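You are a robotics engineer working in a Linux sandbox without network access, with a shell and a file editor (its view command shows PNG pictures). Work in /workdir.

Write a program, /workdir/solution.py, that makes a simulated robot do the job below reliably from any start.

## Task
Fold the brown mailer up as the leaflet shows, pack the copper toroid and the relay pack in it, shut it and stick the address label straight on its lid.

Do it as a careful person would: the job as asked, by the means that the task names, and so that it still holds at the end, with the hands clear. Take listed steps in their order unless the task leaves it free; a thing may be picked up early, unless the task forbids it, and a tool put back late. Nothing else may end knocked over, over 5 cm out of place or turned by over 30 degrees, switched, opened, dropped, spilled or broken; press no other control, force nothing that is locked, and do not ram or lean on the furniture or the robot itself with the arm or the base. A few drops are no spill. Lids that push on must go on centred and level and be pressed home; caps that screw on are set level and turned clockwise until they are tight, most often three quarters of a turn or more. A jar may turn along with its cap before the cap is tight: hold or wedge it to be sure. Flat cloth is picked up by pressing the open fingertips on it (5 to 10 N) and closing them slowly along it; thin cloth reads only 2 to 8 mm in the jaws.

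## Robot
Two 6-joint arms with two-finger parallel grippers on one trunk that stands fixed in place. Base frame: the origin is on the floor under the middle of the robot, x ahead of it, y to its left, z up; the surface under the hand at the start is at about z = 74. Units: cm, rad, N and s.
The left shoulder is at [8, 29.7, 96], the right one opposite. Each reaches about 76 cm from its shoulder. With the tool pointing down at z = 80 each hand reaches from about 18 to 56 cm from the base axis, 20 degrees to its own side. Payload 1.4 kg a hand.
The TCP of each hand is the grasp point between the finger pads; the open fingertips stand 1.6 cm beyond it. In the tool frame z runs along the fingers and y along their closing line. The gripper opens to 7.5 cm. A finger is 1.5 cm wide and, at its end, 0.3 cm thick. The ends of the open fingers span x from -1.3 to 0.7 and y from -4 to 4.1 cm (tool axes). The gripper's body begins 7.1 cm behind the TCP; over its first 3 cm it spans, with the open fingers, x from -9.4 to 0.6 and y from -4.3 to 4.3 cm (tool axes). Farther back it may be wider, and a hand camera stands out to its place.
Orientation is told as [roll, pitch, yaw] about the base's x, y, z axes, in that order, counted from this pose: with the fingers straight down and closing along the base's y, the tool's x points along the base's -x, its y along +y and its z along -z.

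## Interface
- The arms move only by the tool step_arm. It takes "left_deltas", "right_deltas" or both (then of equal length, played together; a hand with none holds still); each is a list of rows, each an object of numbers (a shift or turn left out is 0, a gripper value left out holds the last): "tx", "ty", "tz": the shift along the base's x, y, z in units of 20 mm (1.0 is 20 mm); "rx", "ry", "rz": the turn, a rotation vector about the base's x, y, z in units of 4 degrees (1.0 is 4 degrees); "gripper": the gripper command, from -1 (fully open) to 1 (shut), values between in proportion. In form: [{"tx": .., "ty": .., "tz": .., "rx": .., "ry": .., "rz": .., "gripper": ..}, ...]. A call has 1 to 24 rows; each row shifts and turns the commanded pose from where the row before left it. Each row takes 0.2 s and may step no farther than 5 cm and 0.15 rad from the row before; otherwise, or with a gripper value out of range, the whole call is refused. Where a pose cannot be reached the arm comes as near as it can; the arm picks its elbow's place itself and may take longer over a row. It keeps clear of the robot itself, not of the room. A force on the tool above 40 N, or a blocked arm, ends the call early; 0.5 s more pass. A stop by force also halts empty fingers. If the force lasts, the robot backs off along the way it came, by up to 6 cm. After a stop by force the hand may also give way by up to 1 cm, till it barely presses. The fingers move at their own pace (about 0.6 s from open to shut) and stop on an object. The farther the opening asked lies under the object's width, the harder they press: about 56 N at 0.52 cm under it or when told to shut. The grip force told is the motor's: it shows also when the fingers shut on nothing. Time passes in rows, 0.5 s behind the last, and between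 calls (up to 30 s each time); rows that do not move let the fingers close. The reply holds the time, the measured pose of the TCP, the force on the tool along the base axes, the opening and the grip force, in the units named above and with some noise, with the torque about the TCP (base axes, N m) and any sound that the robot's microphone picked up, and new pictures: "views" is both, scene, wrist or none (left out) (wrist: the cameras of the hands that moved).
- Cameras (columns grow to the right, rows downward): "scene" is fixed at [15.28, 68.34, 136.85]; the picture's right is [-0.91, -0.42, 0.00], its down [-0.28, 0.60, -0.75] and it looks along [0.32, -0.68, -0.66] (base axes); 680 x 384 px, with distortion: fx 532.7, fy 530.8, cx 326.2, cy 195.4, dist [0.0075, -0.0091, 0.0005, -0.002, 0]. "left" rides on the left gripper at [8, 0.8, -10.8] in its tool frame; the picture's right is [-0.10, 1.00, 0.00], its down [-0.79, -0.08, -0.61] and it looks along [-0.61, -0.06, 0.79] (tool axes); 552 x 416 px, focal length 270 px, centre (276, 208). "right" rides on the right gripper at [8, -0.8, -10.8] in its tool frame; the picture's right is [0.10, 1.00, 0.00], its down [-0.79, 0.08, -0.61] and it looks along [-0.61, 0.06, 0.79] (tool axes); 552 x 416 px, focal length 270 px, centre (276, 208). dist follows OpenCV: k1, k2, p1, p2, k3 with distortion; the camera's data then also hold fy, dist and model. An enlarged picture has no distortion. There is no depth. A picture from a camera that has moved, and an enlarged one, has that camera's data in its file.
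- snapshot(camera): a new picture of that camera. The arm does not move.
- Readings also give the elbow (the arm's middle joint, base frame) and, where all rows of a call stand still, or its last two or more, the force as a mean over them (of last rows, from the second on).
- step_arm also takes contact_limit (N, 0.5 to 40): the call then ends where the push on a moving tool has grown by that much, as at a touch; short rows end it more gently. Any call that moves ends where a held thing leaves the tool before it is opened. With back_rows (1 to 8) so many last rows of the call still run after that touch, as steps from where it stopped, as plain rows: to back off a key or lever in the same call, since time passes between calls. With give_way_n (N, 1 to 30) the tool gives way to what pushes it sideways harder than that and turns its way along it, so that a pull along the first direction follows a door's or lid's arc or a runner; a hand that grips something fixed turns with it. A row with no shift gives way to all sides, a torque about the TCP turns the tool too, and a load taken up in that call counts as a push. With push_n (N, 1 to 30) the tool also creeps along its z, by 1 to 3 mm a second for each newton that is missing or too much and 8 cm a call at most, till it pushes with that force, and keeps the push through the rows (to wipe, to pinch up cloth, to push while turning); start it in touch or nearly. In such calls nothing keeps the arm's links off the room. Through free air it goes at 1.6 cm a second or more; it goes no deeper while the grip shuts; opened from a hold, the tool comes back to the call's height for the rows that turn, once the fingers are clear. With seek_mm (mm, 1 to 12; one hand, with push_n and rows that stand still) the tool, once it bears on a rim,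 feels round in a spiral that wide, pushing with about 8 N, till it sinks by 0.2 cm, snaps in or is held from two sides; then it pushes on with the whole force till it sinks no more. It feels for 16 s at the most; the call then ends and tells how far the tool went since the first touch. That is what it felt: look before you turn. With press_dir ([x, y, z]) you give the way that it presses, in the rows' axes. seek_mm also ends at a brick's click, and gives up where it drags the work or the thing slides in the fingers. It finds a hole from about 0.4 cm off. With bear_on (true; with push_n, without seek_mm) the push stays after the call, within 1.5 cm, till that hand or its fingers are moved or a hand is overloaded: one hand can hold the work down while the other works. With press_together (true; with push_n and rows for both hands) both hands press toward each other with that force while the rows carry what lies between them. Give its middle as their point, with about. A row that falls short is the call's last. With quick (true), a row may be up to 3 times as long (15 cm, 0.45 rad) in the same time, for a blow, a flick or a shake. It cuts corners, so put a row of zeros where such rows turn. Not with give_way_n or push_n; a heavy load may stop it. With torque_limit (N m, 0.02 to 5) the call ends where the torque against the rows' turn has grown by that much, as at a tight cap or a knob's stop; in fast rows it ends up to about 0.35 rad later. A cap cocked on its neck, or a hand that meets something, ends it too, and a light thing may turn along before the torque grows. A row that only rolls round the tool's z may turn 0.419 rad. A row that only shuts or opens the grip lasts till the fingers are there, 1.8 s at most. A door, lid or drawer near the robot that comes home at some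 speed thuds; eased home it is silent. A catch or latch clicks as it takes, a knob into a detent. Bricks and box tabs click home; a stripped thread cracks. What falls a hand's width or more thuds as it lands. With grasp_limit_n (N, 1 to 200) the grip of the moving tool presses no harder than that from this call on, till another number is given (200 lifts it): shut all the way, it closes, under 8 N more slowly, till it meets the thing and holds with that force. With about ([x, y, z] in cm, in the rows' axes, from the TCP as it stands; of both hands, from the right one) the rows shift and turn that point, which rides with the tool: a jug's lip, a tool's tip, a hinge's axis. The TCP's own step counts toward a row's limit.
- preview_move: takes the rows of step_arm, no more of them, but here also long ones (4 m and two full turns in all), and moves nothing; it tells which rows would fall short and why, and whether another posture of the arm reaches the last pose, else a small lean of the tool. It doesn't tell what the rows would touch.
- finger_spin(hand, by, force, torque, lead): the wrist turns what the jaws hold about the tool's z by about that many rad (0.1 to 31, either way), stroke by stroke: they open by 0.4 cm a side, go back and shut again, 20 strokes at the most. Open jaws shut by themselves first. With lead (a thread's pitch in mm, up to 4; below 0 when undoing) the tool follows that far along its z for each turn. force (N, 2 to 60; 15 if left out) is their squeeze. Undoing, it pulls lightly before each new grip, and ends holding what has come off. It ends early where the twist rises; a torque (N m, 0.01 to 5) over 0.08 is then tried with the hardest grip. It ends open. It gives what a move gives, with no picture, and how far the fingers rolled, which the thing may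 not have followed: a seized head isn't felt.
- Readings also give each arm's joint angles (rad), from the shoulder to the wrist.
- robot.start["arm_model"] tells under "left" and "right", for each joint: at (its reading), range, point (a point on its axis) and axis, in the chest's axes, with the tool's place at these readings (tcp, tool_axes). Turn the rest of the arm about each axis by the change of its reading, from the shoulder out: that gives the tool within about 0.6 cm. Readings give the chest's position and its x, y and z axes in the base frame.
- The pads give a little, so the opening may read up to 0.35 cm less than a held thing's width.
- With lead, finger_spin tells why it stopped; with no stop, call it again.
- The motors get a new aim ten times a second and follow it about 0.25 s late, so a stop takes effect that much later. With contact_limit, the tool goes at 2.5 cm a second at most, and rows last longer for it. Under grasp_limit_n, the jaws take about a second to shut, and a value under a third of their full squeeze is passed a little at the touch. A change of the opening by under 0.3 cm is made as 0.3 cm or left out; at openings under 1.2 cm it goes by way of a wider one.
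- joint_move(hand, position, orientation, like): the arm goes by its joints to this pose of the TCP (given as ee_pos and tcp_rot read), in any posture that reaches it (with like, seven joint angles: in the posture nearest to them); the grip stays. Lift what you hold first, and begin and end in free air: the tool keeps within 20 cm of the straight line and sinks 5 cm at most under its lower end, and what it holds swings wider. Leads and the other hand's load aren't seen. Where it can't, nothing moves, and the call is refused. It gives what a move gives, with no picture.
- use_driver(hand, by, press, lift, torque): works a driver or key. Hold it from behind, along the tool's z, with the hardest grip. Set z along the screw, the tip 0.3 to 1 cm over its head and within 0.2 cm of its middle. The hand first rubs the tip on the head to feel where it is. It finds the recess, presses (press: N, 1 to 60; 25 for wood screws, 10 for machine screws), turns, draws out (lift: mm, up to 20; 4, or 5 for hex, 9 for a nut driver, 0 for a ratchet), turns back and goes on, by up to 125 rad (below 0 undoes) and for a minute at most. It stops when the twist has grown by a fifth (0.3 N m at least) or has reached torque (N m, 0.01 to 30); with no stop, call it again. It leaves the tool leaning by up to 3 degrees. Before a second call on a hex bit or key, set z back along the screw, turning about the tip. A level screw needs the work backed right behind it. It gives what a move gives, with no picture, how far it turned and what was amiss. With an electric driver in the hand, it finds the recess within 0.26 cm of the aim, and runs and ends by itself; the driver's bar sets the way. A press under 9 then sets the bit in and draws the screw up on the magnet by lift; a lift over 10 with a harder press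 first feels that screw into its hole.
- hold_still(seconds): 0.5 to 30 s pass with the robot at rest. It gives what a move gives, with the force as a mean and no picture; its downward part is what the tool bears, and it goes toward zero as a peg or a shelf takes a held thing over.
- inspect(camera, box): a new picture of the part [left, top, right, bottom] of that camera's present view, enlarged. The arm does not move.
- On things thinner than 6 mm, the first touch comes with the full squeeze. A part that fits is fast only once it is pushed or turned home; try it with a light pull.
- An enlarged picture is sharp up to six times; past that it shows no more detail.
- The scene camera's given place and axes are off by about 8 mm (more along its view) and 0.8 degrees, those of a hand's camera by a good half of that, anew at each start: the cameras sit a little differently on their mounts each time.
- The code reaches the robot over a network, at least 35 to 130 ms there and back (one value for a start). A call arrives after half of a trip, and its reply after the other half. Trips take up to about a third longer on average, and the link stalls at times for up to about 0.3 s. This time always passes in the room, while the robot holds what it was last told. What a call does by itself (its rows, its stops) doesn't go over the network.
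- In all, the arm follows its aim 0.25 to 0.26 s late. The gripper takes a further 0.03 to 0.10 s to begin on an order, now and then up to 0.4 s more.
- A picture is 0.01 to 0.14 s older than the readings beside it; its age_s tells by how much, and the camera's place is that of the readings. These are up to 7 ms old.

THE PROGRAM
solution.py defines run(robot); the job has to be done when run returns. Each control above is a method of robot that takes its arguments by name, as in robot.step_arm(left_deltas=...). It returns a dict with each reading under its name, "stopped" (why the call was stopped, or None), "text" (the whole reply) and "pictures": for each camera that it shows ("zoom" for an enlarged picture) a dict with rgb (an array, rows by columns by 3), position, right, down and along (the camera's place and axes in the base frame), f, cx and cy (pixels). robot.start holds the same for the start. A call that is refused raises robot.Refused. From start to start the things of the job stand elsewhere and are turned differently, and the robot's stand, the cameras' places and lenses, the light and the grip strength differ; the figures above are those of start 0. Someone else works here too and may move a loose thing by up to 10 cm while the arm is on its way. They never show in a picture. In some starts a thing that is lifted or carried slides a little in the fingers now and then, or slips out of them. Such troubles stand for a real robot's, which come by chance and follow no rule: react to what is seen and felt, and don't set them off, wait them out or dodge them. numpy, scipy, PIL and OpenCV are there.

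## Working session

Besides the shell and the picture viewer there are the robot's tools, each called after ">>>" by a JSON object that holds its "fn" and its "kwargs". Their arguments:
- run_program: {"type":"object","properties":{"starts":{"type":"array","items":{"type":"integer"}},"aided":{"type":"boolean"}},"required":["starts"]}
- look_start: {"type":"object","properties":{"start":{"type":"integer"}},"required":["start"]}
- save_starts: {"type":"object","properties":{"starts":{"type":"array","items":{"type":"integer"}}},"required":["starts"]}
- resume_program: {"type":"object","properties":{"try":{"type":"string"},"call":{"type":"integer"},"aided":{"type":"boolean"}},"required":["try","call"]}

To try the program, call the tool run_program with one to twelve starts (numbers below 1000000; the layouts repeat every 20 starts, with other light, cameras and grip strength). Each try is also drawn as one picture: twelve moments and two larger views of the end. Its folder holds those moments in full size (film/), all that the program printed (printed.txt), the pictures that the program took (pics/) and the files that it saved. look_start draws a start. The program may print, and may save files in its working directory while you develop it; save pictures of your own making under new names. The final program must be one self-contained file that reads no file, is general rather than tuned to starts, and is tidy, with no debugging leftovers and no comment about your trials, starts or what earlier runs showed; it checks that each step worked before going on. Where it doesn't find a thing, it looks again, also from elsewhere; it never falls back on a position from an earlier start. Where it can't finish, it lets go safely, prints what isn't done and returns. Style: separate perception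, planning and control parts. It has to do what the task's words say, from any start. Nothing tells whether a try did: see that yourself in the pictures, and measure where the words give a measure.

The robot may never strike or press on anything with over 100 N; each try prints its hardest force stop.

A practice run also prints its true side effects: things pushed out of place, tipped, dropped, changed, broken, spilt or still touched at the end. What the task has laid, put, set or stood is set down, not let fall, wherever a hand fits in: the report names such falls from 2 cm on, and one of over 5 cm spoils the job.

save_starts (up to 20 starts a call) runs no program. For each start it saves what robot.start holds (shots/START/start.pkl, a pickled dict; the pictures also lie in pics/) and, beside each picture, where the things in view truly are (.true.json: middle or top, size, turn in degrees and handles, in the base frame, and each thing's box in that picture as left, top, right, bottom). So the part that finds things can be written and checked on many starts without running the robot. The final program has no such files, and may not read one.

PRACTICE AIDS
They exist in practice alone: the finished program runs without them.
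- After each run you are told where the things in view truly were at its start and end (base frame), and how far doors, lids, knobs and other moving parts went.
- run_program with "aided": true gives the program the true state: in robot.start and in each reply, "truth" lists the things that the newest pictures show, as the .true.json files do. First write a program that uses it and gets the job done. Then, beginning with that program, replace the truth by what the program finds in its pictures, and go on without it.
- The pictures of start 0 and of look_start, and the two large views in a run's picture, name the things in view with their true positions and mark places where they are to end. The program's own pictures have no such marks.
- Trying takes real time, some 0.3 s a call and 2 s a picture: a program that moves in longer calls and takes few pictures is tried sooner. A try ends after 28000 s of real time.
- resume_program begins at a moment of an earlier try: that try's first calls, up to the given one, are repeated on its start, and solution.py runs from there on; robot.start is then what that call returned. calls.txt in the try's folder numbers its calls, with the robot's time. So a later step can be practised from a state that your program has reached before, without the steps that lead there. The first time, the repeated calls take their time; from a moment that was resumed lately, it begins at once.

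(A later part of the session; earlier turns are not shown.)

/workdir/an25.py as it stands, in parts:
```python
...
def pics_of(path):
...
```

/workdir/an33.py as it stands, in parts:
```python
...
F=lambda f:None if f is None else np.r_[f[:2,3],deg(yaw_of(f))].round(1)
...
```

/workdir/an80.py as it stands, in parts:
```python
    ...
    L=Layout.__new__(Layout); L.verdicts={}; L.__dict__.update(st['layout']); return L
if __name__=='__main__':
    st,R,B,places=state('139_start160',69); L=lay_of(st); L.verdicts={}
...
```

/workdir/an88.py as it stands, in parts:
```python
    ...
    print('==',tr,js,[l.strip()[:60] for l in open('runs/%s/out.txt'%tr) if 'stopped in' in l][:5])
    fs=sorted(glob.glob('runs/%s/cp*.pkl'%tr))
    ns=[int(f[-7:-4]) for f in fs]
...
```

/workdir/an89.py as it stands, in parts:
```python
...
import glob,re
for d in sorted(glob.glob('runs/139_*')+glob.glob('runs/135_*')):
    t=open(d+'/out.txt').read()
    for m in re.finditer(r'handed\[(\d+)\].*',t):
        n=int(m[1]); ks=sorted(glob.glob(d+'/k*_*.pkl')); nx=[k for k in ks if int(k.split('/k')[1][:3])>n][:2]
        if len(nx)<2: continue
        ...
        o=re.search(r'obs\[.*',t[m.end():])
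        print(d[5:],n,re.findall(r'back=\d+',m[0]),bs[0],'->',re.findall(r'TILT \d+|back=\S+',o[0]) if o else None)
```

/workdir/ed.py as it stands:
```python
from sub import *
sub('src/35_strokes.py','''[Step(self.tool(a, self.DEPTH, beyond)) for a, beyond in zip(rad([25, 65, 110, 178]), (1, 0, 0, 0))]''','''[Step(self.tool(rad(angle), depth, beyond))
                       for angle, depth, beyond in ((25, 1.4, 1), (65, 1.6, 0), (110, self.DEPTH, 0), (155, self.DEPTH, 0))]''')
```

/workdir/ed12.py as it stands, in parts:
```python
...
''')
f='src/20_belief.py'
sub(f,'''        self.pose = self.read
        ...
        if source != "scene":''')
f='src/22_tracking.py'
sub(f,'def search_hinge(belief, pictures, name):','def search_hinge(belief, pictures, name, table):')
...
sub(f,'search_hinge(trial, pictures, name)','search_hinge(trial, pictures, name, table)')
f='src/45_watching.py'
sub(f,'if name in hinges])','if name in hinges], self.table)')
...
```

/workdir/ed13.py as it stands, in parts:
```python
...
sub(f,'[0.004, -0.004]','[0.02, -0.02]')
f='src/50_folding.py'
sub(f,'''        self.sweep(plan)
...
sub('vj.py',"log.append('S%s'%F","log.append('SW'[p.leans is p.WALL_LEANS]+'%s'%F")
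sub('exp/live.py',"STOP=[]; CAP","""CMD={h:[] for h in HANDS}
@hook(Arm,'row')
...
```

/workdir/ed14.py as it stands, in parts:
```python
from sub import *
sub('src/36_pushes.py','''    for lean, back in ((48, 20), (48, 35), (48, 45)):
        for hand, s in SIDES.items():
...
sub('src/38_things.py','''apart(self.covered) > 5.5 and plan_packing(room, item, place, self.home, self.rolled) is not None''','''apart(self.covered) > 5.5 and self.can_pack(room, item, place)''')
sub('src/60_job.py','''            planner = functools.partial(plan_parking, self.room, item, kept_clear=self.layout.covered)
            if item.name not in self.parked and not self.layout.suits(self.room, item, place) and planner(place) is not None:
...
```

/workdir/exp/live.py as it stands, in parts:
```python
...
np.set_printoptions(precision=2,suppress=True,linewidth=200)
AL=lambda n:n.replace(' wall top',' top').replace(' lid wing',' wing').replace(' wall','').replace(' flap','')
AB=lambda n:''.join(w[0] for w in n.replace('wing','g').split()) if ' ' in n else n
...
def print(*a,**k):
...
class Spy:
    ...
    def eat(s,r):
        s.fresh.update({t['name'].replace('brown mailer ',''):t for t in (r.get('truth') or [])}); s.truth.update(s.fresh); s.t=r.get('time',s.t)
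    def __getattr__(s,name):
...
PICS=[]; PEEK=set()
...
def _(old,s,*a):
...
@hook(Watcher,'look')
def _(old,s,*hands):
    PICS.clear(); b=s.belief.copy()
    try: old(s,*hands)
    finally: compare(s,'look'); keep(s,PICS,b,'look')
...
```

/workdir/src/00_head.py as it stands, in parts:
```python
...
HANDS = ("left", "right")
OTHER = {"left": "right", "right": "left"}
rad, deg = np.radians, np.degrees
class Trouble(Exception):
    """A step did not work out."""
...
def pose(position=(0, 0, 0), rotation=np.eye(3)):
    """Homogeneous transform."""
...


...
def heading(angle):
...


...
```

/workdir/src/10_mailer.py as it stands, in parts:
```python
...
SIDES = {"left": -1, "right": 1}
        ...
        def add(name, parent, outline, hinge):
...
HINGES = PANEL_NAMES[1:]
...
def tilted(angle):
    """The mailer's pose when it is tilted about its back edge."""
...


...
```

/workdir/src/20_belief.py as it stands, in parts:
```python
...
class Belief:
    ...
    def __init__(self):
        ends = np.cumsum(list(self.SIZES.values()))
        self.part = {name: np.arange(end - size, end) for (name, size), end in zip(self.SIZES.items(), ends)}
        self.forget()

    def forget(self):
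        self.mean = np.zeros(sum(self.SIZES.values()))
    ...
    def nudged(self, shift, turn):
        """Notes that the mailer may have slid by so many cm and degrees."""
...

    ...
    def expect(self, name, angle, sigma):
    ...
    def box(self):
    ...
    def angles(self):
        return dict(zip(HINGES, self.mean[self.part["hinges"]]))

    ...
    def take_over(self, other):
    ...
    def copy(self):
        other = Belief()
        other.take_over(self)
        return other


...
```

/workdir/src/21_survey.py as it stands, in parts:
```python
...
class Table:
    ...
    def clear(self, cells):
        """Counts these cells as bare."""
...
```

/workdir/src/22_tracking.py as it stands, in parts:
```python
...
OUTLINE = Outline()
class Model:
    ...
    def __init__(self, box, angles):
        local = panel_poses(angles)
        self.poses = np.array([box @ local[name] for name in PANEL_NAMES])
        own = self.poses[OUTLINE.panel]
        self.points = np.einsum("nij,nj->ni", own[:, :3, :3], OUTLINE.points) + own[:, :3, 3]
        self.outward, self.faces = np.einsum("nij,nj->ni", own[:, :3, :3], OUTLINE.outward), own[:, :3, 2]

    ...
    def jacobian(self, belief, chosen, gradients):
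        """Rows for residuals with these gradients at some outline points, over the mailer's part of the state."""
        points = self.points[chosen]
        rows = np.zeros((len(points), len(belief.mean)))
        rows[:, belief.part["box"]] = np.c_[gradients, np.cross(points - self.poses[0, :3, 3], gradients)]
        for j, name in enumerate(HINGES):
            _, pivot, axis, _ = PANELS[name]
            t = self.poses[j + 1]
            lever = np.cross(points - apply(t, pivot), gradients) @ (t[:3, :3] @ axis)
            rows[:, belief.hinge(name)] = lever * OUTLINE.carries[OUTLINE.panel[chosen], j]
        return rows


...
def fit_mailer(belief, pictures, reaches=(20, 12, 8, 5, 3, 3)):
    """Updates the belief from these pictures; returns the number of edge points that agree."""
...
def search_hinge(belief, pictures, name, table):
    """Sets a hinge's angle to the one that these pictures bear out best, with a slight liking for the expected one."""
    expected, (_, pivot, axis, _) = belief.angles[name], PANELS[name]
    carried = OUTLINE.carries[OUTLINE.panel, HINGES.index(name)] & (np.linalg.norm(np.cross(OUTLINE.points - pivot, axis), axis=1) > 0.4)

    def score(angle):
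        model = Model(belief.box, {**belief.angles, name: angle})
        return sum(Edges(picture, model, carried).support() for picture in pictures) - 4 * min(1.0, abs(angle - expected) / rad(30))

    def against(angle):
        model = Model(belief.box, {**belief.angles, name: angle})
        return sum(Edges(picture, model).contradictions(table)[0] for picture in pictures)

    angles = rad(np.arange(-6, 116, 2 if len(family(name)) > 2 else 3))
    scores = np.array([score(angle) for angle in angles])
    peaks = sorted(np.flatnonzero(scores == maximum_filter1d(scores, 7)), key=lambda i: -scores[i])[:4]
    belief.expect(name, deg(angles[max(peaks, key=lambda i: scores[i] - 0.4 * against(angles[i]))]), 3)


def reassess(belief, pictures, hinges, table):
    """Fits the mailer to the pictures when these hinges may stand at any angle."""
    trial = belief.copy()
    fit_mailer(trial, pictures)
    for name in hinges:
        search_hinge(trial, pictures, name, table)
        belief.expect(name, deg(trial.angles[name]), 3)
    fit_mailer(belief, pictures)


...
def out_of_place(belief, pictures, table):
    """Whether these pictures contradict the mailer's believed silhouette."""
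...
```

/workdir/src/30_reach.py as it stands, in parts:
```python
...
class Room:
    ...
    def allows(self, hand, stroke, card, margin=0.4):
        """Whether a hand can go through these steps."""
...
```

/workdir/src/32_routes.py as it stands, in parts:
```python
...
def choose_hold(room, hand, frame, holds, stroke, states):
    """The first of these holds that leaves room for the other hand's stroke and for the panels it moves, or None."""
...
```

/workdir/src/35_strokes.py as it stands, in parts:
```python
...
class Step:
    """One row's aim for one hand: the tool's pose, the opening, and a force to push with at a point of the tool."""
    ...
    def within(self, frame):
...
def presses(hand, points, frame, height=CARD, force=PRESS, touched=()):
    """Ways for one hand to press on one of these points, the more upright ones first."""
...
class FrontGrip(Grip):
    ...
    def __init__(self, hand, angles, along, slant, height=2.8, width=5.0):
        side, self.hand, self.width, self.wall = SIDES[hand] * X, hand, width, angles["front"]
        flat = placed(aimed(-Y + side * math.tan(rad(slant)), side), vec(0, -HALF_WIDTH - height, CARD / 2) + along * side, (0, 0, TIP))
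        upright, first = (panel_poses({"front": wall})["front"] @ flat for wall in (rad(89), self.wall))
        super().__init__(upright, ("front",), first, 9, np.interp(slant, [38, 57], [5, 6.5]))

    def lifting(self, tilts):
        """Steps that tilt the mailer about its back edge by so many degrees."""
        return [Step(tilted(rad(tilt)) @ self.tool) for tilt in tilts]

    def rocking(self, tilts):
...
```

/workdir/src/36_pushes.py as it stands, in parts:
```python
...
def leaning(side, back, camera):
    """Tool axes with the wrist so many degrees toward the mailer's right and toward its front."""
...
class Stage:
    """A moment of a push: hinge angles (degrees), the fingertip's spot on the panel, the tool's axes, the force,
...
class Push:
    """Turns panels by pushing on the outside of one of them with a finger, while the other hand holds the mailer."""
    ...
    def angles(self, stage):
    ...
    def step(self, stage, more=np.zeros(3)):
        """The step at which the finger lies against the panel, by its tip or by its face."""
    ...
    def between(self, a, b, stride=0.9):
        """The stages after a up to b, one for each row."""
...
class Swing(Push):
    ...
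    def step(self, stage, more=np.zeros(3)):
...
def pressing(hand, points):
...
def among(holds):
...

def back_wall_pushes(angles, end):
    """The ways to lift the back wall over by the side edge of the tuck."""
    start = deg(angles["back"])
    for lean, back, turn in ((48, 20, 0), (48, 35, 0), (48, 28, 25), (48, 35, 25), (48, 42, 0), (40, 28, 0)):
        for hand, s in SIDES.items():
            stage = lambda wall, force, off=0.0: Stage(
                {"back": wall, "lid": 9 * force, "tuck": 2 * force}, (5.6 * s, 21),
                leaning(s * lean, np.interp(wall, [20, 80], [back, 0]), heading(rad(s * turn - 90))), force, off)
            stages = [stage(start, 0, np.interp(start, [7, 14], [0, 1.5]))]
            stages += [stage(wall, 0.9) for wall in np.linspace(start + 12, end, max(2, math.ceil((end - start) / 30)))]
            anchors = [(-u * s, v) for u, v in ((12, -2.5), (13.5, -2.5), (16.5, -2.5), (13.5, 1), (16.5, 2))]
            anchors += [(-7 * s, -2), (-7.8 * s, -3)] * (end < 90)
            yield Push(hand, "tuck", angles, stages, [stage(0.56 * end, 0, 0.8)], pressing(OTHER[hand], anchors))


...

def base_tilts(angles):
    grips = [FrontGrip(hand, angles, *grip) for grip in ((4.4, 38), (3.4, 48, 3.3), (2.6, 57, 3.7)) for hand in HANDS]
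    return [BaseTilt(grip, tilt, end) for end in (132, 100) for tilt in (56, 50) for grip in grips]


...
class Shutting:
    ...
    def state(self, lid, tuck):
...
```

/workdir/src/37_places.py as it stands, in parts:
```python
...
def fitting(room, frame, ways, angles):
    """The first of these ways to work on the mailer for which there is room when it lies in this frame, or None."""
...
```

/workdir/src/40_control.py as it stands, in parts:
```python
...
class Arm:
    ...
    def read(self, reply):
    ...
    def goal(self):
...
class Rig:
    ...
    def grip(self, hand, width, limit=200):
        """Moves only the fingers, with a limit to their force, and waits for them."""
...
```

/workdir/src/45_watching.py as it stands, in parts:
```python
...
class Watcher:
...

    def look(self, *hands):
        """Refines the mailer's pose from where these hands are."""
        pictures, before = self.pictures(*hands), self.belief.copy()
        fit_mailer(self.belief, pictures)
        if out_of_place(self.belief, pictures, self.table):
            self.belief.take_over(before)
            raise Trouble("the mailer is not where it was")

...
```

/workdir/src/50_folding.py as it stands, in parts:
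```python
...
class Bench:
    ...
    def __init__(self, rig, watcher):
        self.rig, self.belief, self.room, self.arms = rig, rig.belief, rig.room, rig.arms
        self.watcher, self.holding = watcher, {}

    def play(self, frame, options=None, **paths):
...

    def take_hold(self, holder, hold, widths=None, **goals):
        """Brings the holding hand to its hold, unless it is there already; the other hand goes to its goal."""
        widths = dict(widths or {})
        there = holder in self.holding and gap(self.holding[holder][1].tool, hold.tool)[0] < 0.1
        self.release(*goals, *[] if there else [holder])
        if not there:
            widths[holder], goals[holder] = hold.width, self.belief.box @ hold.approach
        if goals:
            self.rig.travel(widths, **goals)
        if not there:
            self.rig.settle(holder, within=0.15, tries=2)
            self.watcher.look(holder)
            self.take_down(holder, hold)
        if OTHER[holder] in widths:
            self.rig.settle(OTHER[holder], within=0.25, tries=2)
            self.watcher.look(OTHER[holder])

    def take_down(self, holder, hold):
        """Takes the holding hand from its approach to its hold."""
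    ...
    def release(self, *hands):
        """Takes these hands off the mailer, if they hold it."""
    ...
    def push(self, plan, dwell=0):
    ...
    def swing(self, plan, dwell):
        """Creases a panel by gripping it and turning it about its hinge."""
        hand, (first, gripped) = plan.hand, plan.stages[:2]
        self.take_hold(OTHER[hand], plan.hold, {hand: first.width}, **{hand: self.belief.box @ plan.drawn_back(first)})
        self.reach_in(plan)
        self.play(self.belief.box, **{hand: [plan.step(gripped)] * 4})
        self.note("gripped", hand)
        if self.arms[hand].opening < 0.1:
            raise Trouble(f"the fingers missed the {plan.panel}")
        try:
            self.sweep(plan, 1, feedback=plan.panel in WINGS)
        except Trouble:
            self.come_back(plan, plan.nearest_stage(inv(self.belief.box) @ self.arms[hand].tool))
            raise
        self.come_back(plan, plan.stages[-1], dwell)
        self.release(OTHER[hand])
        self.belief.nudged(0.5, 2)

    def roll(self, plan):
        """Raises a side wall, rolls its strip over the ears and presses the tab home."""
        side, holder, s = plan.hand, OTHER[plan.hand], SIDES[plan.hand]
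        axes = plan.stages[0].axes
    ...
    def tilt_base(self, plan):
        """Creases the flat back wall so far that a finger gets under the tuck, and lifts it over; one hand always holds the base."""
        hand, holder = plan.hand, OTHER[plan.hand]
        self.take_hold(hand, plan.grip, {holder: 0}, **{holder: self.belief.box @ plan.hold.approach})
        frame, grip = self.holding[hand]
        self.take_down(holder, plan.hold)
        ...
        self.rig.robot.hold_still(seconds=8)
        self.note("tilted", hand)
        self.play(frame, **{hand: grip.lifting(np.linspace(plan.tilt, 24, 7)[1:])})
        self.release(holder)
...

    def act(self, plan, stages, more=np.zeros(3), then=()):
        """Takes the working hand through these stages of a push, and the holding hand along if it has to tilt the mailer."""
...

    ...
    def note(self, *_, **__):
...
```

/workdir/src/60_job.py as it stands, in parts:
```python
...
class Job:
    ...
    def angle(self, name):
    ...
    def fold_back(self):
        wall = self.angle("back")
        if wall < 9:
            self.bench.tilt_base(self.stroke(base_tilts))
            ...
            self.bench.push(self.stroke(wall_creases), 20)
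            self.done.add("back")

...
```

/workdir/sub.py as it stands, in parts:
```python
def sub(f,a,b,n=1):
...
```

View /workdir/v/a.jpg

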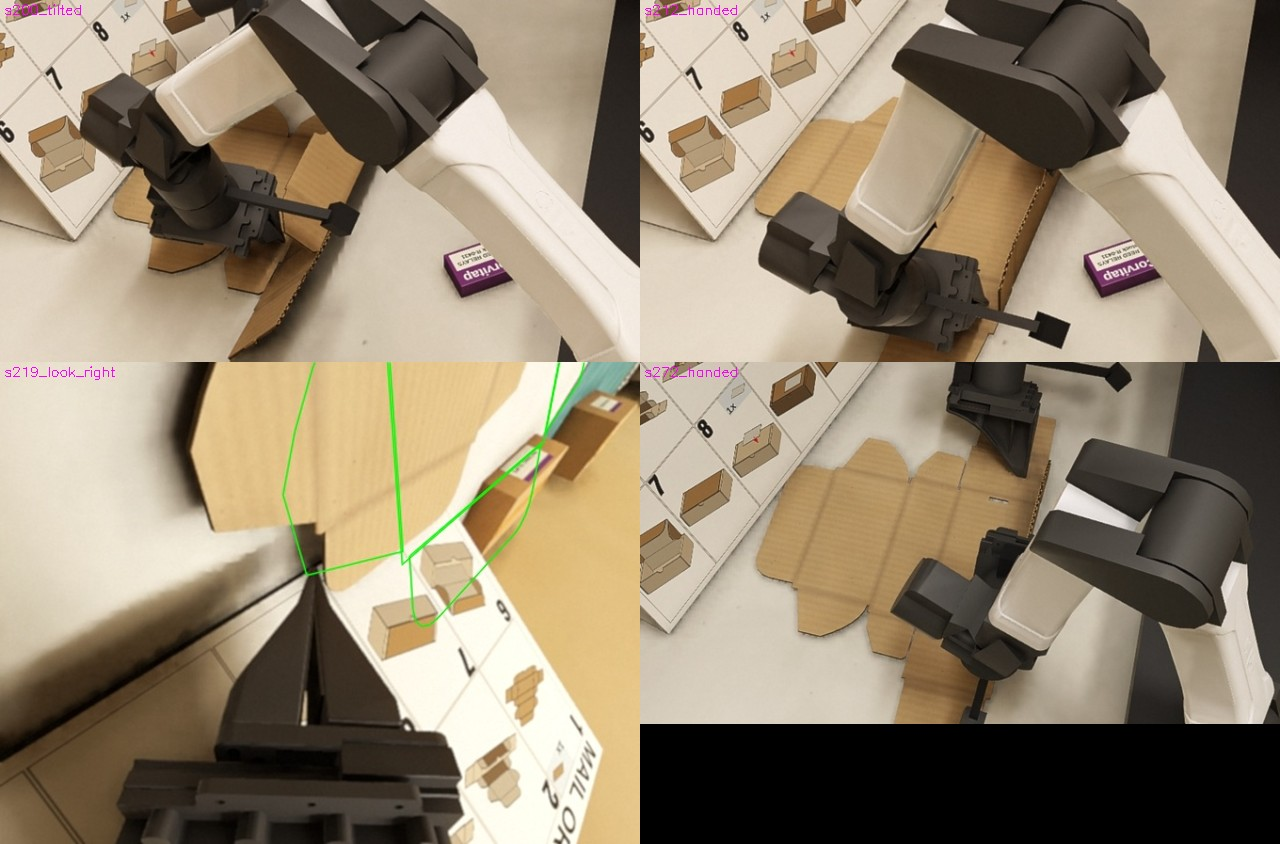

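```bash
cd /workdir && cat src/10_mailer.py | sed -n 30,92p; cat src/32_routes.py
```

```text
            panels[side + " " + name] = (parent, (s * hinge, 0), -s * Y, points[::s])
        add("outer", "base", [(8.83, -4.72), (14.52, -4.72), (14.52, 4.72), (8.83, 4.72)], 8.83)
        add("top", side + " outer", [(14.44, -4.3), (15.11, -4.3), (15.11, 4.3), (14.44, 4.3)], 14.44)
        add("inner", side + " top", [(15.11, -4.28), (20.58, -4.02), (20.58, 4.02), (15.11, 4.28)], 15.11)
        add("back ear", "back", ear, 8.5)
        add("front ear", "front", [(u, -v) for u, v in reversed(ear)], 8.5)
        add("wing", "lid", wing, 7.7)
    return {name: (parent, vec(*hinge, CARD / 2), axis, np.array([(u, v, CARD / 2) for u, v in outline]))
            for name, (parent, hinge, axis, outline) in panels.items()}


PANELS = _panels()
PANEL_NAMES = list(PANELS)
HINGES = PANEL_NAMES[1:]
WINGS = ("left wing", "right wing")


def tilted(angle):
    """The mailer's pose when it is tilted about its back edge."""
    return turn_about(HALF_WIDTH * Y, -angle * X)


def panel_poses(angles):
    """For each panel, the transform from the flat blank to its place at these hinge angles and this tilt."""
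    poses = {"base": tilted(angles.get("tilt", 0.0))}
    for name in HINGES:
        parent, point, axis, _ = PANELS[name]
        angle = angles.get(name, 0.0)
        poses[name] = poses[parent] @ turn_about(point, axis * angle) if angle else poses[parent]
    return poses


def family(name):
    """A panel and all that hang on it."""
    return [name] + [member for child in HINGES if PANELS[child][0] == name for member in family(child)]


def _scatter(outline, spacing=0.8):
    edge = [a + (b - a) * share for a, b in zip(outline, np.roll(outline, -1, 0))
            for share in np.arange(0, 1, spacing / np.linalg.norm(b - a))]
    low, high = outline.min(0), outline.max(0)
    grid = np.array([(u, v, low[2]) for u in np.arange(low[0], high[0], spacing) for v in np.arange(low[1], high[1], spacing)])
    return np.vstack([edge, grid[inside_polygon(outline, grid)]])


PANEL_POINTS = {name: _scatter(panel[3]) for name, panel in PANELS.items()}


def mailer_points(angles, names=PANEL_NAMES):
    """Points all over the named panels at these hinge angles."""
    poses = panel_poses(angles)
    return np.vstack([apply(poses[name], PANEL_POINTS[name]) for name in names])


def lies_flat(spot, angles):
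    """Whether this spot of the blank still lies on the table."""
    poses, point = panel_poses(angles), vec(*spot, CARD / 2)[None]
    return any(inside_polygon(PANELS[name][3], point)[0] and apply(poses[name], point)[0, 2] < 0.6 for name in PANELS)


def slope(angles, name):
    """How far a panel has turned from the table."""
    return 0.0 if name == "base" else angles[name] + slope(angles, PANELS[name][0])
def rest_pose(hand, height=94.0):
    """A place for a hand that has nothing to do."""
    side = -SIDES[hand]
    return pose((36, 30 * side, height), aimed(Z - 0.2 * X, -X + 0.3 * side * Y))


def sweep(room, route, stride, turn):
    """Tool poses of both hands on the way through a list of joint angles, in steps of a given size."""
    stages = []
    for start, end in zip(route, route[1:]):
        poses = lambda share: {hand: room.kinematics[hand].chain(start[hand] + share * (end[hand] - start[hand]))[0] for hand in HANDS}
        coarse = [poses(share) for share in np.linspace(0, 1, 5)]
        steps = np.array([gap(a[hand], b[hand]) for a, b in zip(coarse, coarse[1:]) for hand in HANDS]) / [stride, turn]
        count = max(1, math.ceil(4 * steps.max()))
        stages += [poses((i + 1) / count) for i in range(count)]
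    return stages


def lifted(room, hand, tool, height):
    """Joint angles with the fingertips at least so high, as nearly over the given pose as the arm can."""
    rise = max(0.0, height - apply(tool, [0, 0, TIP])[2])
    inward = unit((room.kinematics[hand].points[0] - tool[:3, 3]) * [1, 1, 0])
    tilts = [turn_about(tool[:3, 3], np.cross(Z, inward) * rad(tilt)) @ tool for tilt in (0, 10, 20, 30, 40)]
    postures = room.postures(hand, [raised(option, rise) for option in tilts])
    return postures.q[np.argmax(postures.margin > rad(4))]


def plan_route(room, now, targets, widths, card):
    """Poses for both hands, row by row, from the present ones to the targets, clear of everything and slower where
    room is scant, and the row from which on the fingers may move; `widths` are their openings at the start and at the end."""
    goals = {**now, **targets}
    joints = lambda tools: {hand: room.postures(hand, tools[hand]).q for hand in HANDS}
    rests = joints({hand: rest_pose(hand) for hand in HANDS})
    top = max([card[:, 2].max()] + [TABLE_Z + 2]) + 2.5

    def candidates(now, goals):
        start, end = joints(now), joints(goals)
        yield [start, end]
        for height in (top, top + 4, top + 9):
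            up, over = ({hand: lifted(room, hand, tools[hand], height) if hand in targets else start[hand]
                         for hand in HANDS} for tools in (now, goals))
            yield [start, up, end]
            yield [start, over, end]
            yield [start, up, over, end]
            for hand in targets if len(targets) == 2 else ():
                yield [start, up, {**up, hand: over[hand]}, over, end]
            yield [start, up, {**up, **{hand: rests[hand] for hand in targets}}, over, end]

    def routes():
        """The plain ways first, then those on which a hand leaves or arrives along its fingers."""
        yield from candidates(now, goals)
        for back in (7, 13):
            for hand in targets:
                away, before = ({**tools, hand: tools[hand] @ pose(-back * Z)} for tools in (now, goals))
                yield from (route + [joints(goals)] for route in candidates(now, before))
                yield from ([joints(now)] + route for route in candidates(away, goals))

    def leeways(tools):
        shares = np.linspace(0, 1, len(tools))
        postures = {hand: room.postures(hand, [stage[hand] for stage in tools], np.interp(shares, [0.3, 0.6], widths[hand])) for hand in HANDS}
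        apart = clearance(postures["left"].centres, postures["right"].centres, postures["left"].radii)
        return np.array([room.leeway(hand, postures[hand], card) for hand in targets] + [apart - 0.5])

    def shortfall(route):
        lacks = np.maximum(needed[:, None] - leeways(sweep(room, route, 2.0, 0.15)), 0)
        return lacks.max() + 0.03 * lacks.sum()

    def bent(route, lack):
        """The route with its corners shifted at random, for as long as that gives more room."""
        random = np.random.default_rng(0)
        route = route[:1] + [{hand: a[hand] + (b[hand] - a[hand]) * share for hand in HANDS} for a, b in zip(route, route[1:]) for share in (0.5, 1)]
        for _ in range(500):
            trial, hand, first = list(route), random.choice(list(targets)), random.integers(1, len(route) - 1)
            shift = random.normal(0, rad(random.choice([3, 8])), 6)
            for i in range(first, min(first + random.integers(1, 4), len(route) - 1)):
                trial[i] = {**route[i], hand: route[i][hand] + shift}
            lack, route = min((lack, route), (shortfall(trial), trial), key=lambda pair: pair[0])
            if lack < 0.05:
                break
        return lack, route

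    needed, best = np.minimum(leeways([now, goals]).min(1) - 0.15, 1.5), (np.inf, None)
    for route in routes():
        best = min(best, (shortfall(route), route), key=lambda pair: pair[0])
        if best[0] == 0:
            break
    lack, route = best if best[0] < 0.15 else bent(best[1], best[0])
    if lack > 0.8:
        raise Trouble("no clear way for the hands")
    stages = sweep(room, route, 1.2, 0.037)
    paces, rows = 1 + np.digitize(minimum_filter1d(leeways(stages).min(0), 5), [2, 3.5]), [-1]
    while rows[-1] < len(stages) - 1:
        rows.append(min(rows[-1] + paces[rows[-1] + 1], len(stages) - 1))
    return [stages[row] for row in rows[1:]], np.searchsorted(rows[1:], len(stages) // 3)


def standing_card(frame, states, without=()):
    """Points of the panels that stand clear of the table, for each of these sets of hinge angles."""
    points = np.vstack([mailer_points(angles, [name for name in PANEL_NAMES if name not in without]) for angles in states])
    return apply(frame, points[points[:, 2] > 0.6])


def choose_hold(room, hand, frame, holds, stroke, states):
    """The first of these holds that leaves room for the other hand's stroke and for the panels it moves, or None."""
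    tools, touched = np.array([hold.tool for hold in holds]), holds[0].touched
    tilt = max(state.get("tilt", 0) for state in states) * isinstance(holds[0], FrontGrip)
    states = [{**state, "tilt": 0.0} for state in states] if tilt else states
    postures = room.postures(hand, frame @ np.stack([tools, [hold.approach for hold in holds]], 1), holds[0].width)
    fit = room.leeway(hand, postures, standing_card(frame, [states[0], states[-1]], touched)).min(1) > 0.6
    fit &= room.leeway(hand, room.postures(hand, frame @ tools), standing_card(frame, states, touched)) > 0.6
    fit &= room.leeway(hand, room.postures(hand, frame @ tilted(tilt) @ tools)) > 0.6
    worker = room.commanded(OTHER[hand], [step.within(frame) for step in stroke])
    for index in np.flatnonzero(fit):
        if clearance(postures.centres[index, :, None], worker.centres, worker.radii).min() > ARM_GAP:
            pushing = room.commanded(hand, [Step(holds[index].tool, force=holds[index].force).within(frame)])
            if min(room.body_leeway(hand, pushing).min() - 0.4, clearance(pushing.centres, worker.centres, worker.radii).min() - ARM_GAP) > room.caution:
                return holds[index]
    return None
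```

```bash
cd /workdir && cat src/30_reach.py; cat an0.py
```

```text
# ---------------------------------------------------------------- planning: what the arms can reach

WRIST = vec(-4.4, 0, -16.62)  # where the last two joints' axes meet, in the tool frame


def _between(a, b, count):
    return [np.asarray(a) + (np.asarray(b) - np.asarray(a)) * share for share in np.linspace(0, 1, count)]


def finger_section(back):
    """A finger's extent along the tool's x, and its thickness, so far behind its tip."""
    return -0.55 - 0.87 * back, 0.6, np.interp(back, [0, 2.6, 7], [0.28, 0.65, 2.1])


def _finger_balls():
    balls = []
    for back in (0.3, 1.1, 2.1, 3.3, 4.7, 6.2, 7.7):
        low, high, thickness = finger_section(back)
        radius = max(thickness / 2, 0.3)
        balls += [(x, thickness / 2, TIP - back, radius)
                  for x in np.linspace(low + radius, high - radius, 2 + int((high - low) / 2.2))]
    balls.append((-8.6, 1.1, -6.3, 1.15))
    return np.vstack([np.array(balls) * [1, side, 1, 1] for side in (-1, 1)])


# Balls that cover a hand with shut fingers (x, y, z in the tool frame, and radius); the fingers' come first, their racks' last.
FINGER_BALLS = len(_finger_balls())
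HAND_BALLS = np.vstack(
    [_finger_balls()] + [(x, y, -8.2, 1.0) for x in (-8.6, -5.9, -3.2, -0.4) for y in (-3.5, -1.2, 1.2, 3.5)]
    + [(-4.4, 0, -12.5, 3.3), (*WRIST, 4.0)] + _between((1.5, 0, -11.7, 0.9), (8.7, 0, -11.7, 1.7), 4)
    + [(-8.4, -4.8, -8.2, 0.7), (-0.6, 4.8, -8.2, 0.7)])
JAW_SIDES = np.r_[np.sign(HAND_BALLS[:FINGER_BALLS, 1]), np.zeros(len(HAND_BALLS) - FINGER_BALLS - 2), 1, -1]


class Postures:
    """Closed-form joint angles of one arm for an array of tool poses, and balls that cover the arm."""

    UPPER, FORE, FORE_SKEW, LINK = 26.4, 25.22, rad(13.76), 7.39

    def __init__(self, kinematics, tools, widths=0.0):
        side = -SIDES[kinematics.hand]
        column, shoulder_z = kinematics.points[0], kinematics.points[1, 2]
        axes, origin = tools[..., :3, :3], tools[..., :3, 3]
        wrist = origin + axes @ WRIST
        away = (wrist - column) * [1, 1, 0]
        distance = np.linalg.norm(away, axis=-1)
        out = away / distance[..., None]
        across = np.cross(Z, out)
        dot = lambda a, b: np.sum(a * b, -1)
        in_plane = lambda angle: out * np.sin(angle)[..., None] + Z * np.cos(angle)[..., None]
        along = axes[..., 2]
        dip = (np.arctan2(dot(along, out), along[..., 2]) + rad(80)) % rad(360) - rad(80)
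        link, knuckle = in_plane(dip), in_plane(dip + rad(90))
        r, z = distance - self.LINK * np.sin(dip) - 2.0, wrist[..., 2] - self.LINK * np.cos(dip) - shoulder_z
        bend = np.arccos(np.clip((r ** 2 + z ** 2 - self.UPPER ** 2 - self.FORE ** 2) / (2 * self.UPPER * self.FORE), -1, 1))
        lift = np.arctan2(r, z) - np.arctan2(self.FORE * np.sin(bend), self.UPPER + self.FORE * np.cos(bend))
        elbow = bend + self.FORE_SKEW
        spin = np.arctan2(-side * dot(axes[..., 0], np.cross(along, knuckle)), dot(axes[..., 0], knuckle))
        self.q = np.stack([-side * np.arctan2(out[..., 1], out[..., 0]), lift, elbow, dip - lift - elbow,
                           np.arccos(np.clip(-side * dot(along, across), -1, 1)), spin], -1)
        low, high = kinematics.limits.T
        self.margin = np.minimum(np.minimum(self.q - low, high - self.q).min(-1), bend - rad(33))

        fourth, fore = wrist - self.LINK * link, in_plane(lift + bend)
        arm = (_between(fourth - 24 * fore, fourth - 5 * fore, 6) + [fourth - 1.1 * across, fourth + 1.1 * across]
               + _between(fourth + 2 * link - 5.2 * knuckle, wrist - 6.2 * knuckle, 3))
        own = HAND_BALLS[:, :3] + (np.asarray(widths)[..., None] / 2 * JAW_SIDES)[..., None] * Y
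        hand = origin[..., None, :] + own @ np.swapaxes(axes, -1, -2)
        self.centres = np.concatenate([hand, np.stack(arm, -2)], -2)
        self.radii = np.r_[HAND_BALLS[:, 3], [3.0] * 6, [4.3] * 2, [3.7] * 3]


def clearance(a, b, radii):
    """Least distance between two sets of balls; leading axes broadcast."""
    apart = np.linalg.norm(a[..., :, None, :] - b[..., None, :, :], axis=-1)
    return (apart - radii[:, None] - radii[None, :]).min((-1, -2))


TIP_CORNERS = np.array([(x, y, TIP) for x in (-0.55, 0.6) for y in (-0.28, 0.28)])
ARM_GAP = 1.5


def tip_corner(axes, direction):
    """The corner of the shut fingertips that lies farthest along a direction."""
    return TIP_CORNERS[np.argmax(TIP_CORNERS @ axes.T @ direction)]


class Block:
    """An obstacle: a box with a pose and half sizes."""

    def __init__(self, place, half):
        self.place, self.half = place, np.asarray(half, float)

    def distance(self, points):
        beyond = np.abs(apply(inv(self.place), points)) - self.half
        return np.linalg.norm(np.maximum(beyond, 0), axis=-1) + np.minimum(beyond.max(-1), 0)


class Room:
    """What the arms have to keep clear of."""

    BEAM = Block(pose((0, 0, 81)), (16.6, 43, 5.3))

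    def __init__(self, kinematics, belief):
        self.kinematics, self.belief, self.things = kinematics, belief, {}
        self.caution = 0.0  # more distance to keep from the robot itself, after it has refused a move

    def without(self, *names):
        room = copy.copy(self)
        room.things = {name: thing for name, thing in self.things.items() if name not in names}
        return room

    def postures(self, hand, tools, widths=0.0):
        return Postures(self.kinematics[hand], np.asarray(tools), widths)

    def commanded(self, hand, steps):
        """The postures that the motors are sent to for these steps: off by the arm's errors, and farther in a push."""
        arm, tools = self.kinematics[hand], []
        for step, q in zip(steps, self.postures(hand, [step.target for step in steps]).q):
            tool = step.target if step.force is None else arm.chain(q + arm.lead(q, step.force, step.at))[0]
            tools.append(twisted(tool, -self.belief.arm_error(hand, error_basis(arm, q, 0))))
        return self.postures(hand, tools, [step.width or 0 for step in steps])

    def body_leeway(self, hand, postures):
        """For each posture, how far (cm) it stays from the robot's body and from the joints' limits."""
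        centres, radii, own = postures.centres, postures.radii, slice(len(HAND_BALLS))
        column = np.linalg.norm((centres[..., own, :] - self.kinematics[hand].points[0])[..., :2], axis=-1)
        return np.minimum.reduce([(self.BEAM.distance(centres) - radii).min(-1), (column - radii[own] - 8).min(-1),
                                  deg(postures.margin) / 5])

    def leeway(self, hand, postures, card=None):
        """The same, with the table, the things on it and these points of card counted in."""
        centres, radii, body = postures.centres, postures.radii, slice(FINGER_BALLS, None)
        gaps = [self.body_leeway(hand, postures), (centres[..., body, 2] - radii[body] - TABLE_Z).min(-1)]
        gaps += [(block.distance(centres) - radii).min(-1) for block in self.things.values()]
        if card is not None and len(card):
            gaps.append((cKDTree(card).query(centres, distance_upper_bound=9)[0] - radii).min(-1))
        return np.minimum.reduce(gaps)

    def allows(self, hand, stroke, card, margin=0.4):
        """Whether a hand can go through these steps."""
        postures = self.postures(hand, [step.target for step in stroke], [step.width or 0 for step in stroke])
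        return (self.leeway(hand, postures, card).min() > margin
                and self.body_leeway(hand, self.commanded(hand, stroke)).min() > 0.6 + self.caution)
import pickle,glob,time,sys
for f in sorted(glob.glob('src/*.py')): exec(open(f).read())
np.set_printoptions(precision=1,suppress=True,linewidth=200)
st=pickle.load(open('shots/14/start.pkl','rb')); room=Room({h:Kinematics(st,h) for h in HANDS},Belief())
```

```bash
cd /workdir && cat > e2.py <<'E'
from sub import *
sub('src/10_mailer.py','''def panel_poses(angles):
    """For each panel, the transform from the flat blank to its place at these hinge angles and this tilt."""
    poses = {"base": tilted(angles.get("tilt", 0.0))}''','''def tips_up(angles):
    """Whether the base, left to itself, is tipped up by the weight of the lid, which then lies flat."""
    return "tilt" not in angles and rad(5) < angles.get("back", 0) < TIPPING and angles.get("front", 0) > rad(40)


def panel_poses(angles):
    """For each panel, the transform from the flat blank to its place at these hinge angles and, if it is held, this tilt."""
    poses = {"base": tilted(angles["back"] if tips_up(angles) else angles.get("tilt", 0.0))}''')
sub('src/10_mailer.py','''WINGS = ("left wing", "right wing")
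''','''WINGS = ("left wing", "right wing")
TIPPING = rad(36)  # the back wall's angle from which on the base is the heavier part
''')
f='src/20_belief.py'
sub(f,'''        self.forget()

    def forget''','''        self.holding = {}  # for each hand that holds the mailer down, the mailer's frame and the hold
        self.forget()

    def forget''')
sub(f,'''        return dict(zip(HINGES, self.mean[self.part["hinges"]]))''','''        return dict(zip(HINGES, self.mean[self.part["hinges"]]), **{"tilt": 0.0} if self.holding else {})''')
sub(f,'''        other.take_over(self)
''','''        other.take_over(self)
        other.holding = self.holding
''')
f='src/22_tracking.py'
sub(f,'''        local = panel_poses(angles)
        self.poses''','''        local, self.box, self.tipped = panel_poses(angles), box, tips_up(angles)
        self.poses''')
sub(f,'points - self.poses[0, :3, 3], gradients','points - self.box[:3, 3], gradients')
sub(f,'''lever * OUTLINE.carries[OUTLINE.panel[chosen], j]''','''lever * (OUTLINE.carries[OUTLINE.panel[chosen], j] - float(self.tipped and name == "back"))''')
sub(f,'''    carried = OUTLINE.carries[OUTLINE.panel, HINGES.index(name)] & (np.linalg.norm(np.cross(OUTLINE.points - pivot, axis), axis=1) > 0.4)
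''','''    carried = OUTLINE.carries[OUTLINE.panel, HINGES.index(name)] | (name == "back")
    carried &= np.linalg.norm(np.cross(OUTLINE.points - pivot, axis), axis=1) > 0.4
''')
f='src/35_strokes.py'
sub(f,'''        upright, first = (panel_poses({"front": wall})["front"] @ flat for wall in (rad(89), self.wall))''',
'''        upright, first = (panel_poses(state)["front"] @ flat for state in ({"front": rad(89)}, angles))''')
sub(f,'''    def lifting(self, tilts):
        """Steps that tilt the mailer about its back edge by so many degrees."""
        return [Step(tilted(rad(tilt)) @ self.tool) for tilt in tilts]
''','''    def lifting(self, tilts, forward=0.0):
        """Steps that tilt the mailer about its back edge by so many degrees, and draw it so far forward."""
        return [Step(pose(-shift * Y) @ tilted(rad(tilt)) @ self.tool) for tilt, shift in np.broadcast(tilts, forward)]
''')
f='src/36_pushes.py'
between(f,'def back_wall_pushes','def base_tilts','''def back_wall_pushes(angles, end, hands=HANDS, hold=None):
    """The ways to lift the back wall over by the side edge of the tuck; a hold may be given that the other hand keeps."""
    start = deg(angles["back"])
    for lean, back, turn in ((48, 20, 0), (48, 35, 0), (48, 28, 25), (48, 35, 25), (48, 42, 0), (40, 28, 0)):
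        for hand in hands:
            s = SIDES[hand]
            stage = lambda wall, force, off=0.0: Stage(
                {"back": wall, "lid": 9 * force, "tuck": 2 * force}, (5.6 * s, 21),
                leaning(s * lean, np.interp(wall, [20, 80], [back, 0]), heading(rad(s * turn - 90))), force, off)
            stages = [stage(start, 0, np.interp(start, [7, 14], [0, 1.5]))]
            stages += [stage(wall, 0.9) for wall in np.linspace(start + 12, end, max(2, math.ceil((end - start) / 30)))]
            anchors = [(-u * s, v) for u, v in ((12, -2.5), (13.5, -2.5), (16.5, -2.5), (13.5, 1), (16.5, 2))]
            yield Push(hand, "tuck", {**angles, "tilt": 0.0}, stages, [stage(0.56 * end, 0, 0.8)],
                       among([hold]) if hold else pressing(OTHER[hand], anchors))


class BaseTilt:
    """Starts the crease of the flat back wall: one hand presses that wall down, the other tilts the base up by the front wall
    and then goes under the tuck. On the way down it draws the tuck out from under whatever stands behind it."""

    SET = 20  # degrees that the crease keeps

    def __init__(self, grip, tilt, end):
        self.hand, self.grip, self.tilt, self.end = grip.hand, grip, tilt, end
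        self.lowering = grip.lifting([24, 24, 24, 21, 18, 15, 12, 9, 6, 3, 0], [0.8, 1.6, 2.4, 2.4, 2.2, 1.8, 1.3, 0.8, 0.4, 0.1, 0])
        self.hold = self.push = None

    def fits(self, room, frame, angles):
        holder, tilts = OTHER[self.hand], np.linspace(0, self.tilt, 4)
        stroke = [Step(self.grip.approach, self.grip.width)] + self.grip.lifting(tilts)
        held = [Step(self.grip.first, self.grip.width), Step(self.grip.tool, self.grip.width), Step(self.grip.tool, force=self.grip.force)]
        if not room.allows(self.hand, [step.within(frame) for step in stroke + held + self.lowering[2::2]], None):
            return False
        states = [{**angles, "front": rad(89), "tilt": tilt, "back": tilt} for tilt in rad(tilts)]
        spots = [(u * SIDES[holder], 6.3) for u in (6.5, 10.5)]
        self.hold = choose_hold(room, holder, frame, presses(holder, spots, frame), stroke, states)
        if self.hold is None:
            return False
        self.push = fitting(room, frame, back_wall_pushes({**angles, "back": rad(self.SET)}, self.end, [self.hand]), angles)
        return self.push is not None

    def push_at(self, room, frame, angles):
        """The push for the back wall as it really stands."""
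        return fitting(room, frame, back_wall_pushes(angles, self.end, [self.hand], self.push.hold), angles) or self.push


''')
f='src/50_folding.py'
sub(f,'self.watcher, self.holding = watcher, {}','self.watcher, self.holding = watcher, rig.belief.holding')
sub(f,'''    def take_hold(self, holder, hold, widths=None, **goals):
        """Brings the holding hand to its hold, unless it is there already; the other hand goes to its goal."""''',
'''    def take_hold(self, holder, hold, widths=None, hinges=(), **goals):
        """Brings the holding hand to its hold, unless it is there already; the other hand goes to its goal.
        The named hinges are measured on the way."""''')
sub(f,'''            self.watcher.look(holder)
            self.take_down(holder, hold)''','''            self.watcher.look(holder, hinges=hinges)
            self.take_down(holder, hold)''')
between(f,'''        self.play(frame, **{hand: grip.lifting(np.linspace(plan.tilt, 24''','''    def act(''','''        if self.arms[hand].opening < 0.1:
            raise Trouble("the front wall slipped from the fingers")
        self.play(frame, **{hand: grip.lifting(np.linspace(plan.tilt, 24, 7)[1:])})
        self.release(holder)
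        self.play(frame, **{hand: plan.lowering + [Step(grip.tool, force=grip.force)] * 2})
        self.belief.expect("back", plan.SET, 6)
        self.belief.nudged(0.4, 2)
        self.take_hold(holder, plan.push.hold, hinges=["back"])
        self.note("handed", holder)
        if self.belief.angles["back"] < rad(12):
            raise Trouble("the back wall has not risen")
        self.push(plan.push_at(self.room, self.belief.box, self.belief.angles))

''')
f='src/45_watching.py'
sub(f,'''    def look(self, *hands):
        """Refines the mailer's pose from where these hands are."""
        pictures, before = self.pictures(*hands), self.belief.copy()
        fit_mailer(self.belief, pictures)
''','''    def look(self, *hands, hinges=()):
        """Refines the mailer's pose from where these hands are; the named hinges may stand at any angle."""
        pictures, before = self.pictures(*hands), self.belief.copy()
        reassess(self.belief, pictures, hinges, self.table)
''')
sub('src/22_tracking.py','''    trial = belief.copy()
    fit_mailer(trial, pictures)
    for name in hinges:
''','''    trial = belief.copy()
    if hinges:
        fit_mailer(trial, pictures)
    for name in hinges:
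''')
f='src/60_job.py'
between(f,'''        wall = self.angle("back")
        if wall < 9:''','''            self.done.add("back")''','''        if self.belief.angles["back"] < TIPPING:
            self.bench.tilt_base(self.stroke(base_tilts))
        elif self.angle("back") < 58:
            self.bench.push(self.stroke(functools.partial(back_wall_pushes, end=132)))
        else:
            self.bench.push(self.stroke(wall_creases), 20)
''')
sub('exp/live.py','''def _(old,s,*hands):
    PICS.clear(); b=s.belief.copy()
    try: old(s,*hands)''','''def _(old,s,*hands,**k):
    PICS.clear(); b=s.belief.copy()
    try: old(s,*hands,**k)''')
E
python3 e2.py; cat > an90.py <<'E'
exec(open('an33.py').read())
import re
AL=lambda n:n.replace(' wall top',' top').replace(' lid wing',' wing').replace(' wall','').replace(' flap','')
def tabl(tr):
    st,R,B,pl=state(tr,int(sorted(glob.glob('runs/%s/cp*.pkl'%tr))[2][-7:-4])); return R.things['table']
def rep(B,T):
    m=T.get('brown mailer'); A={AL(n):t['now'] for n,t in T.items() if 'now' in t}
    return 'back %.0f/%s lid %.0f/%s front %.0f/%s tilt %s err %s'%(deg(B.angles['back']),A.get('back'),deg(B.angles['lid']),A.get('lid'),deg(B.angles['front']),A.get('front'),m and m['tilt'],m and (F(B.box)-np.r_[m['centre'][:2],m['yaw']]).round(1))
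if __name__=='__main__':
  for d in sorted(glob.glob('runs/139_*')):
    tr=d[5:]; t=open(d+'/out.txt').read()
    for m in re.finditer(r'handed\[(\d+)\].*',t):
        n=int(m[1]); ks=sorted(glob.glob(d+'/k*_*.pkl')); tb=tabl(tr)
        k=[k for k in ks if int(k.split('/k')[1][:3])<=n][-1]
        P,B,T=pics_of(k); B.holding={'x':1}; t0=time.time(); reassess(B,P,['back'],tb)
        print(tr,k[-12:],re.findall(r'back=\d+',m[0]),rep(B,T),out_of_place(B,P,tb),'%.1fs'%(time.time()-t0))
        k=[k for k in ks if int(k.split('/k')[1][:3])>n and 'obs' in k][0]
        P,B,T=pics_of(k); t0=time.time(); reassess(B,P,['back','lid'],tb)
        print('      ',k[-11:],rep(B,T),out_of_place(B,P[:2],tb),'%.1fs'%(time.time()-t0))
E
python3 an90.py
```

```text
139_start161 194_look.pkl ['back=21'] back 20/21.0 lid -0/None front 86/86.9 tilt 0 err [-0.3  0.1  0.5] False 1.0s
       213_obs.pkl back 65/None lid 2/1.3 front 80/78.9 tilt 0 err [-0.2  0.   0.3] False 3.9s
139_start162 225_look.pkl ['back=21'] back 22/21.9 lid 0/None front 87/87.2 tilt 0 err [0.8 0.2 0.9] False 1.0s
       244_obs.pkl back 64/None lid 5/1.2 front 79/78.7 tilt 0 err [0.7 0.3 0.6] False 3.9s
139_start163 138_look.pkl ['back=17'] back 18/17.6 lid -0/None front 87/86.9 tilt 0 err [0.1 1.2 2.1] False 1.0s
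       160_obs.pkl back 64/None lid 2/1.3 front 80/79.2 tilt 0 err [0.1 1.2 1.8] False 3.9s
139_start164 210_look.pkl ['back=21'] back 20/21.7 lid 0/None front 89/86.3 tilt 0 err [-0.2  1.2  0.9] False 0.9s
       230_obs.pkl back 20/None lid -0/None front 80/77.6 tilt 21 err [-0.3  0.4  0.7] False 2.3s
139_start164 328_look.pkl ['back=31'] back 27/31.2 lid 10/None front 91/91.7 tilt 4 err [-0.1  0.1  2. ] False 0.9s
       353_obs.pkl back 63/67.0 lid 8/1.3 front 79/77.6 tilt 0 err [0.  0.4 1.1] False 3.3s
139_start165 181_look.pkl ['back=17'] back 17/17.7 lid 0/None front 87/87.0 tilt 0 err [-0.2 -0.6 -0.6] False 0.9s
       201_obs.pkl back 65/None lid 2/1.3 front 79/79.5 tilt 0 err [-0.1 -0.4 -1.2] False 3.4s
139_start166 323_look.pkl ['back=13'] back 13/13.2 lid 0/None front 89/90.3 tilt 1 err [-0.7  0.2 -0.5] False 0.8s
       338_obs.pkl back 10/12.6 lid 0/0.4 front 77/76.3 tilt 13 err [-0.7  0.  -0.5] False 2.9s
139_start168 144_look.pkl ['back=20'] back 20/20.5 lid 0/None front 88/87.4 tilt 0 err [ 0.9 -0.4  0.4] False 0.8s
       166_obs.pkl back 65/None lid 5/1.2 front 81/79.4 tilt 0 err [1.2 0.1 1.1] False 3.2s
139_start169 206_look.pkl ['back=21'] back 21/21.5 lid 0/None front 88/86.1 tilt 0 err [-0.8 -0.3 -0.4] False 0.7s
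       226_obs.pkl back 66/None lid 2/1.2 front 78/77.6 tilt 0 err [-0.6 -0.3 -0.9] False 2.2s
139_start170 210_look.pkl ['back=3'] back 2/3.6 lid -2/None front 89/87.3 tilt 0 err [-1.4  0.7 -0.3] False 0.6s
       231_obs.pkl back -5/None lid 5/None front 78/80.3 tilt 9 err [-1.   0.1 -0.2] False 2.5s
139_start170 255_look.pkl ['back=29'] back 27/29.9 lid 5/None front 91/89.6 tilt 0 err [-1.2  0.8  0.1] False 0.6s
       274_obs.pkl back 63/None lid 6/1.2 front 82/80.3 tilt 0 err [-1.4  0.4 -0.4] False 2.1s
139_start172 176_look.pkl ['back=20'] back 20/20.0 lid -0/None front 86/86.5 tilt 0 err [-1.   0.2  1.3] False 0.6s
       195_obs.pkl back 65/None lid 2/1.2 front 81/79.9 tilt 0 err [-0.9  0.3  1.3] False 2.2s
139_start179 270_look.pkl ['back=3'] back 0/3.5 lid -0/None front 89/88.1 tilt 0 err [-1.8  0.  -0.1] False 0.6s
       291_obs.pkl back -3/None lid 3/None front 90/79.5 tilt 8 err [-1.3  0.  -0.2] False 2.2s
139_start179 370_look.pkl ['back=27'] back 28/27.8 lid 1/None front 92/92.1 tilt 2 err [-1.4 -0.3 -0.2] False 0.5s
       390_obs.pkl back 45/None lid 2/None front 78/79.5 tilt 0 err [-1.5  0.1 -0.3] False 2.3s
```

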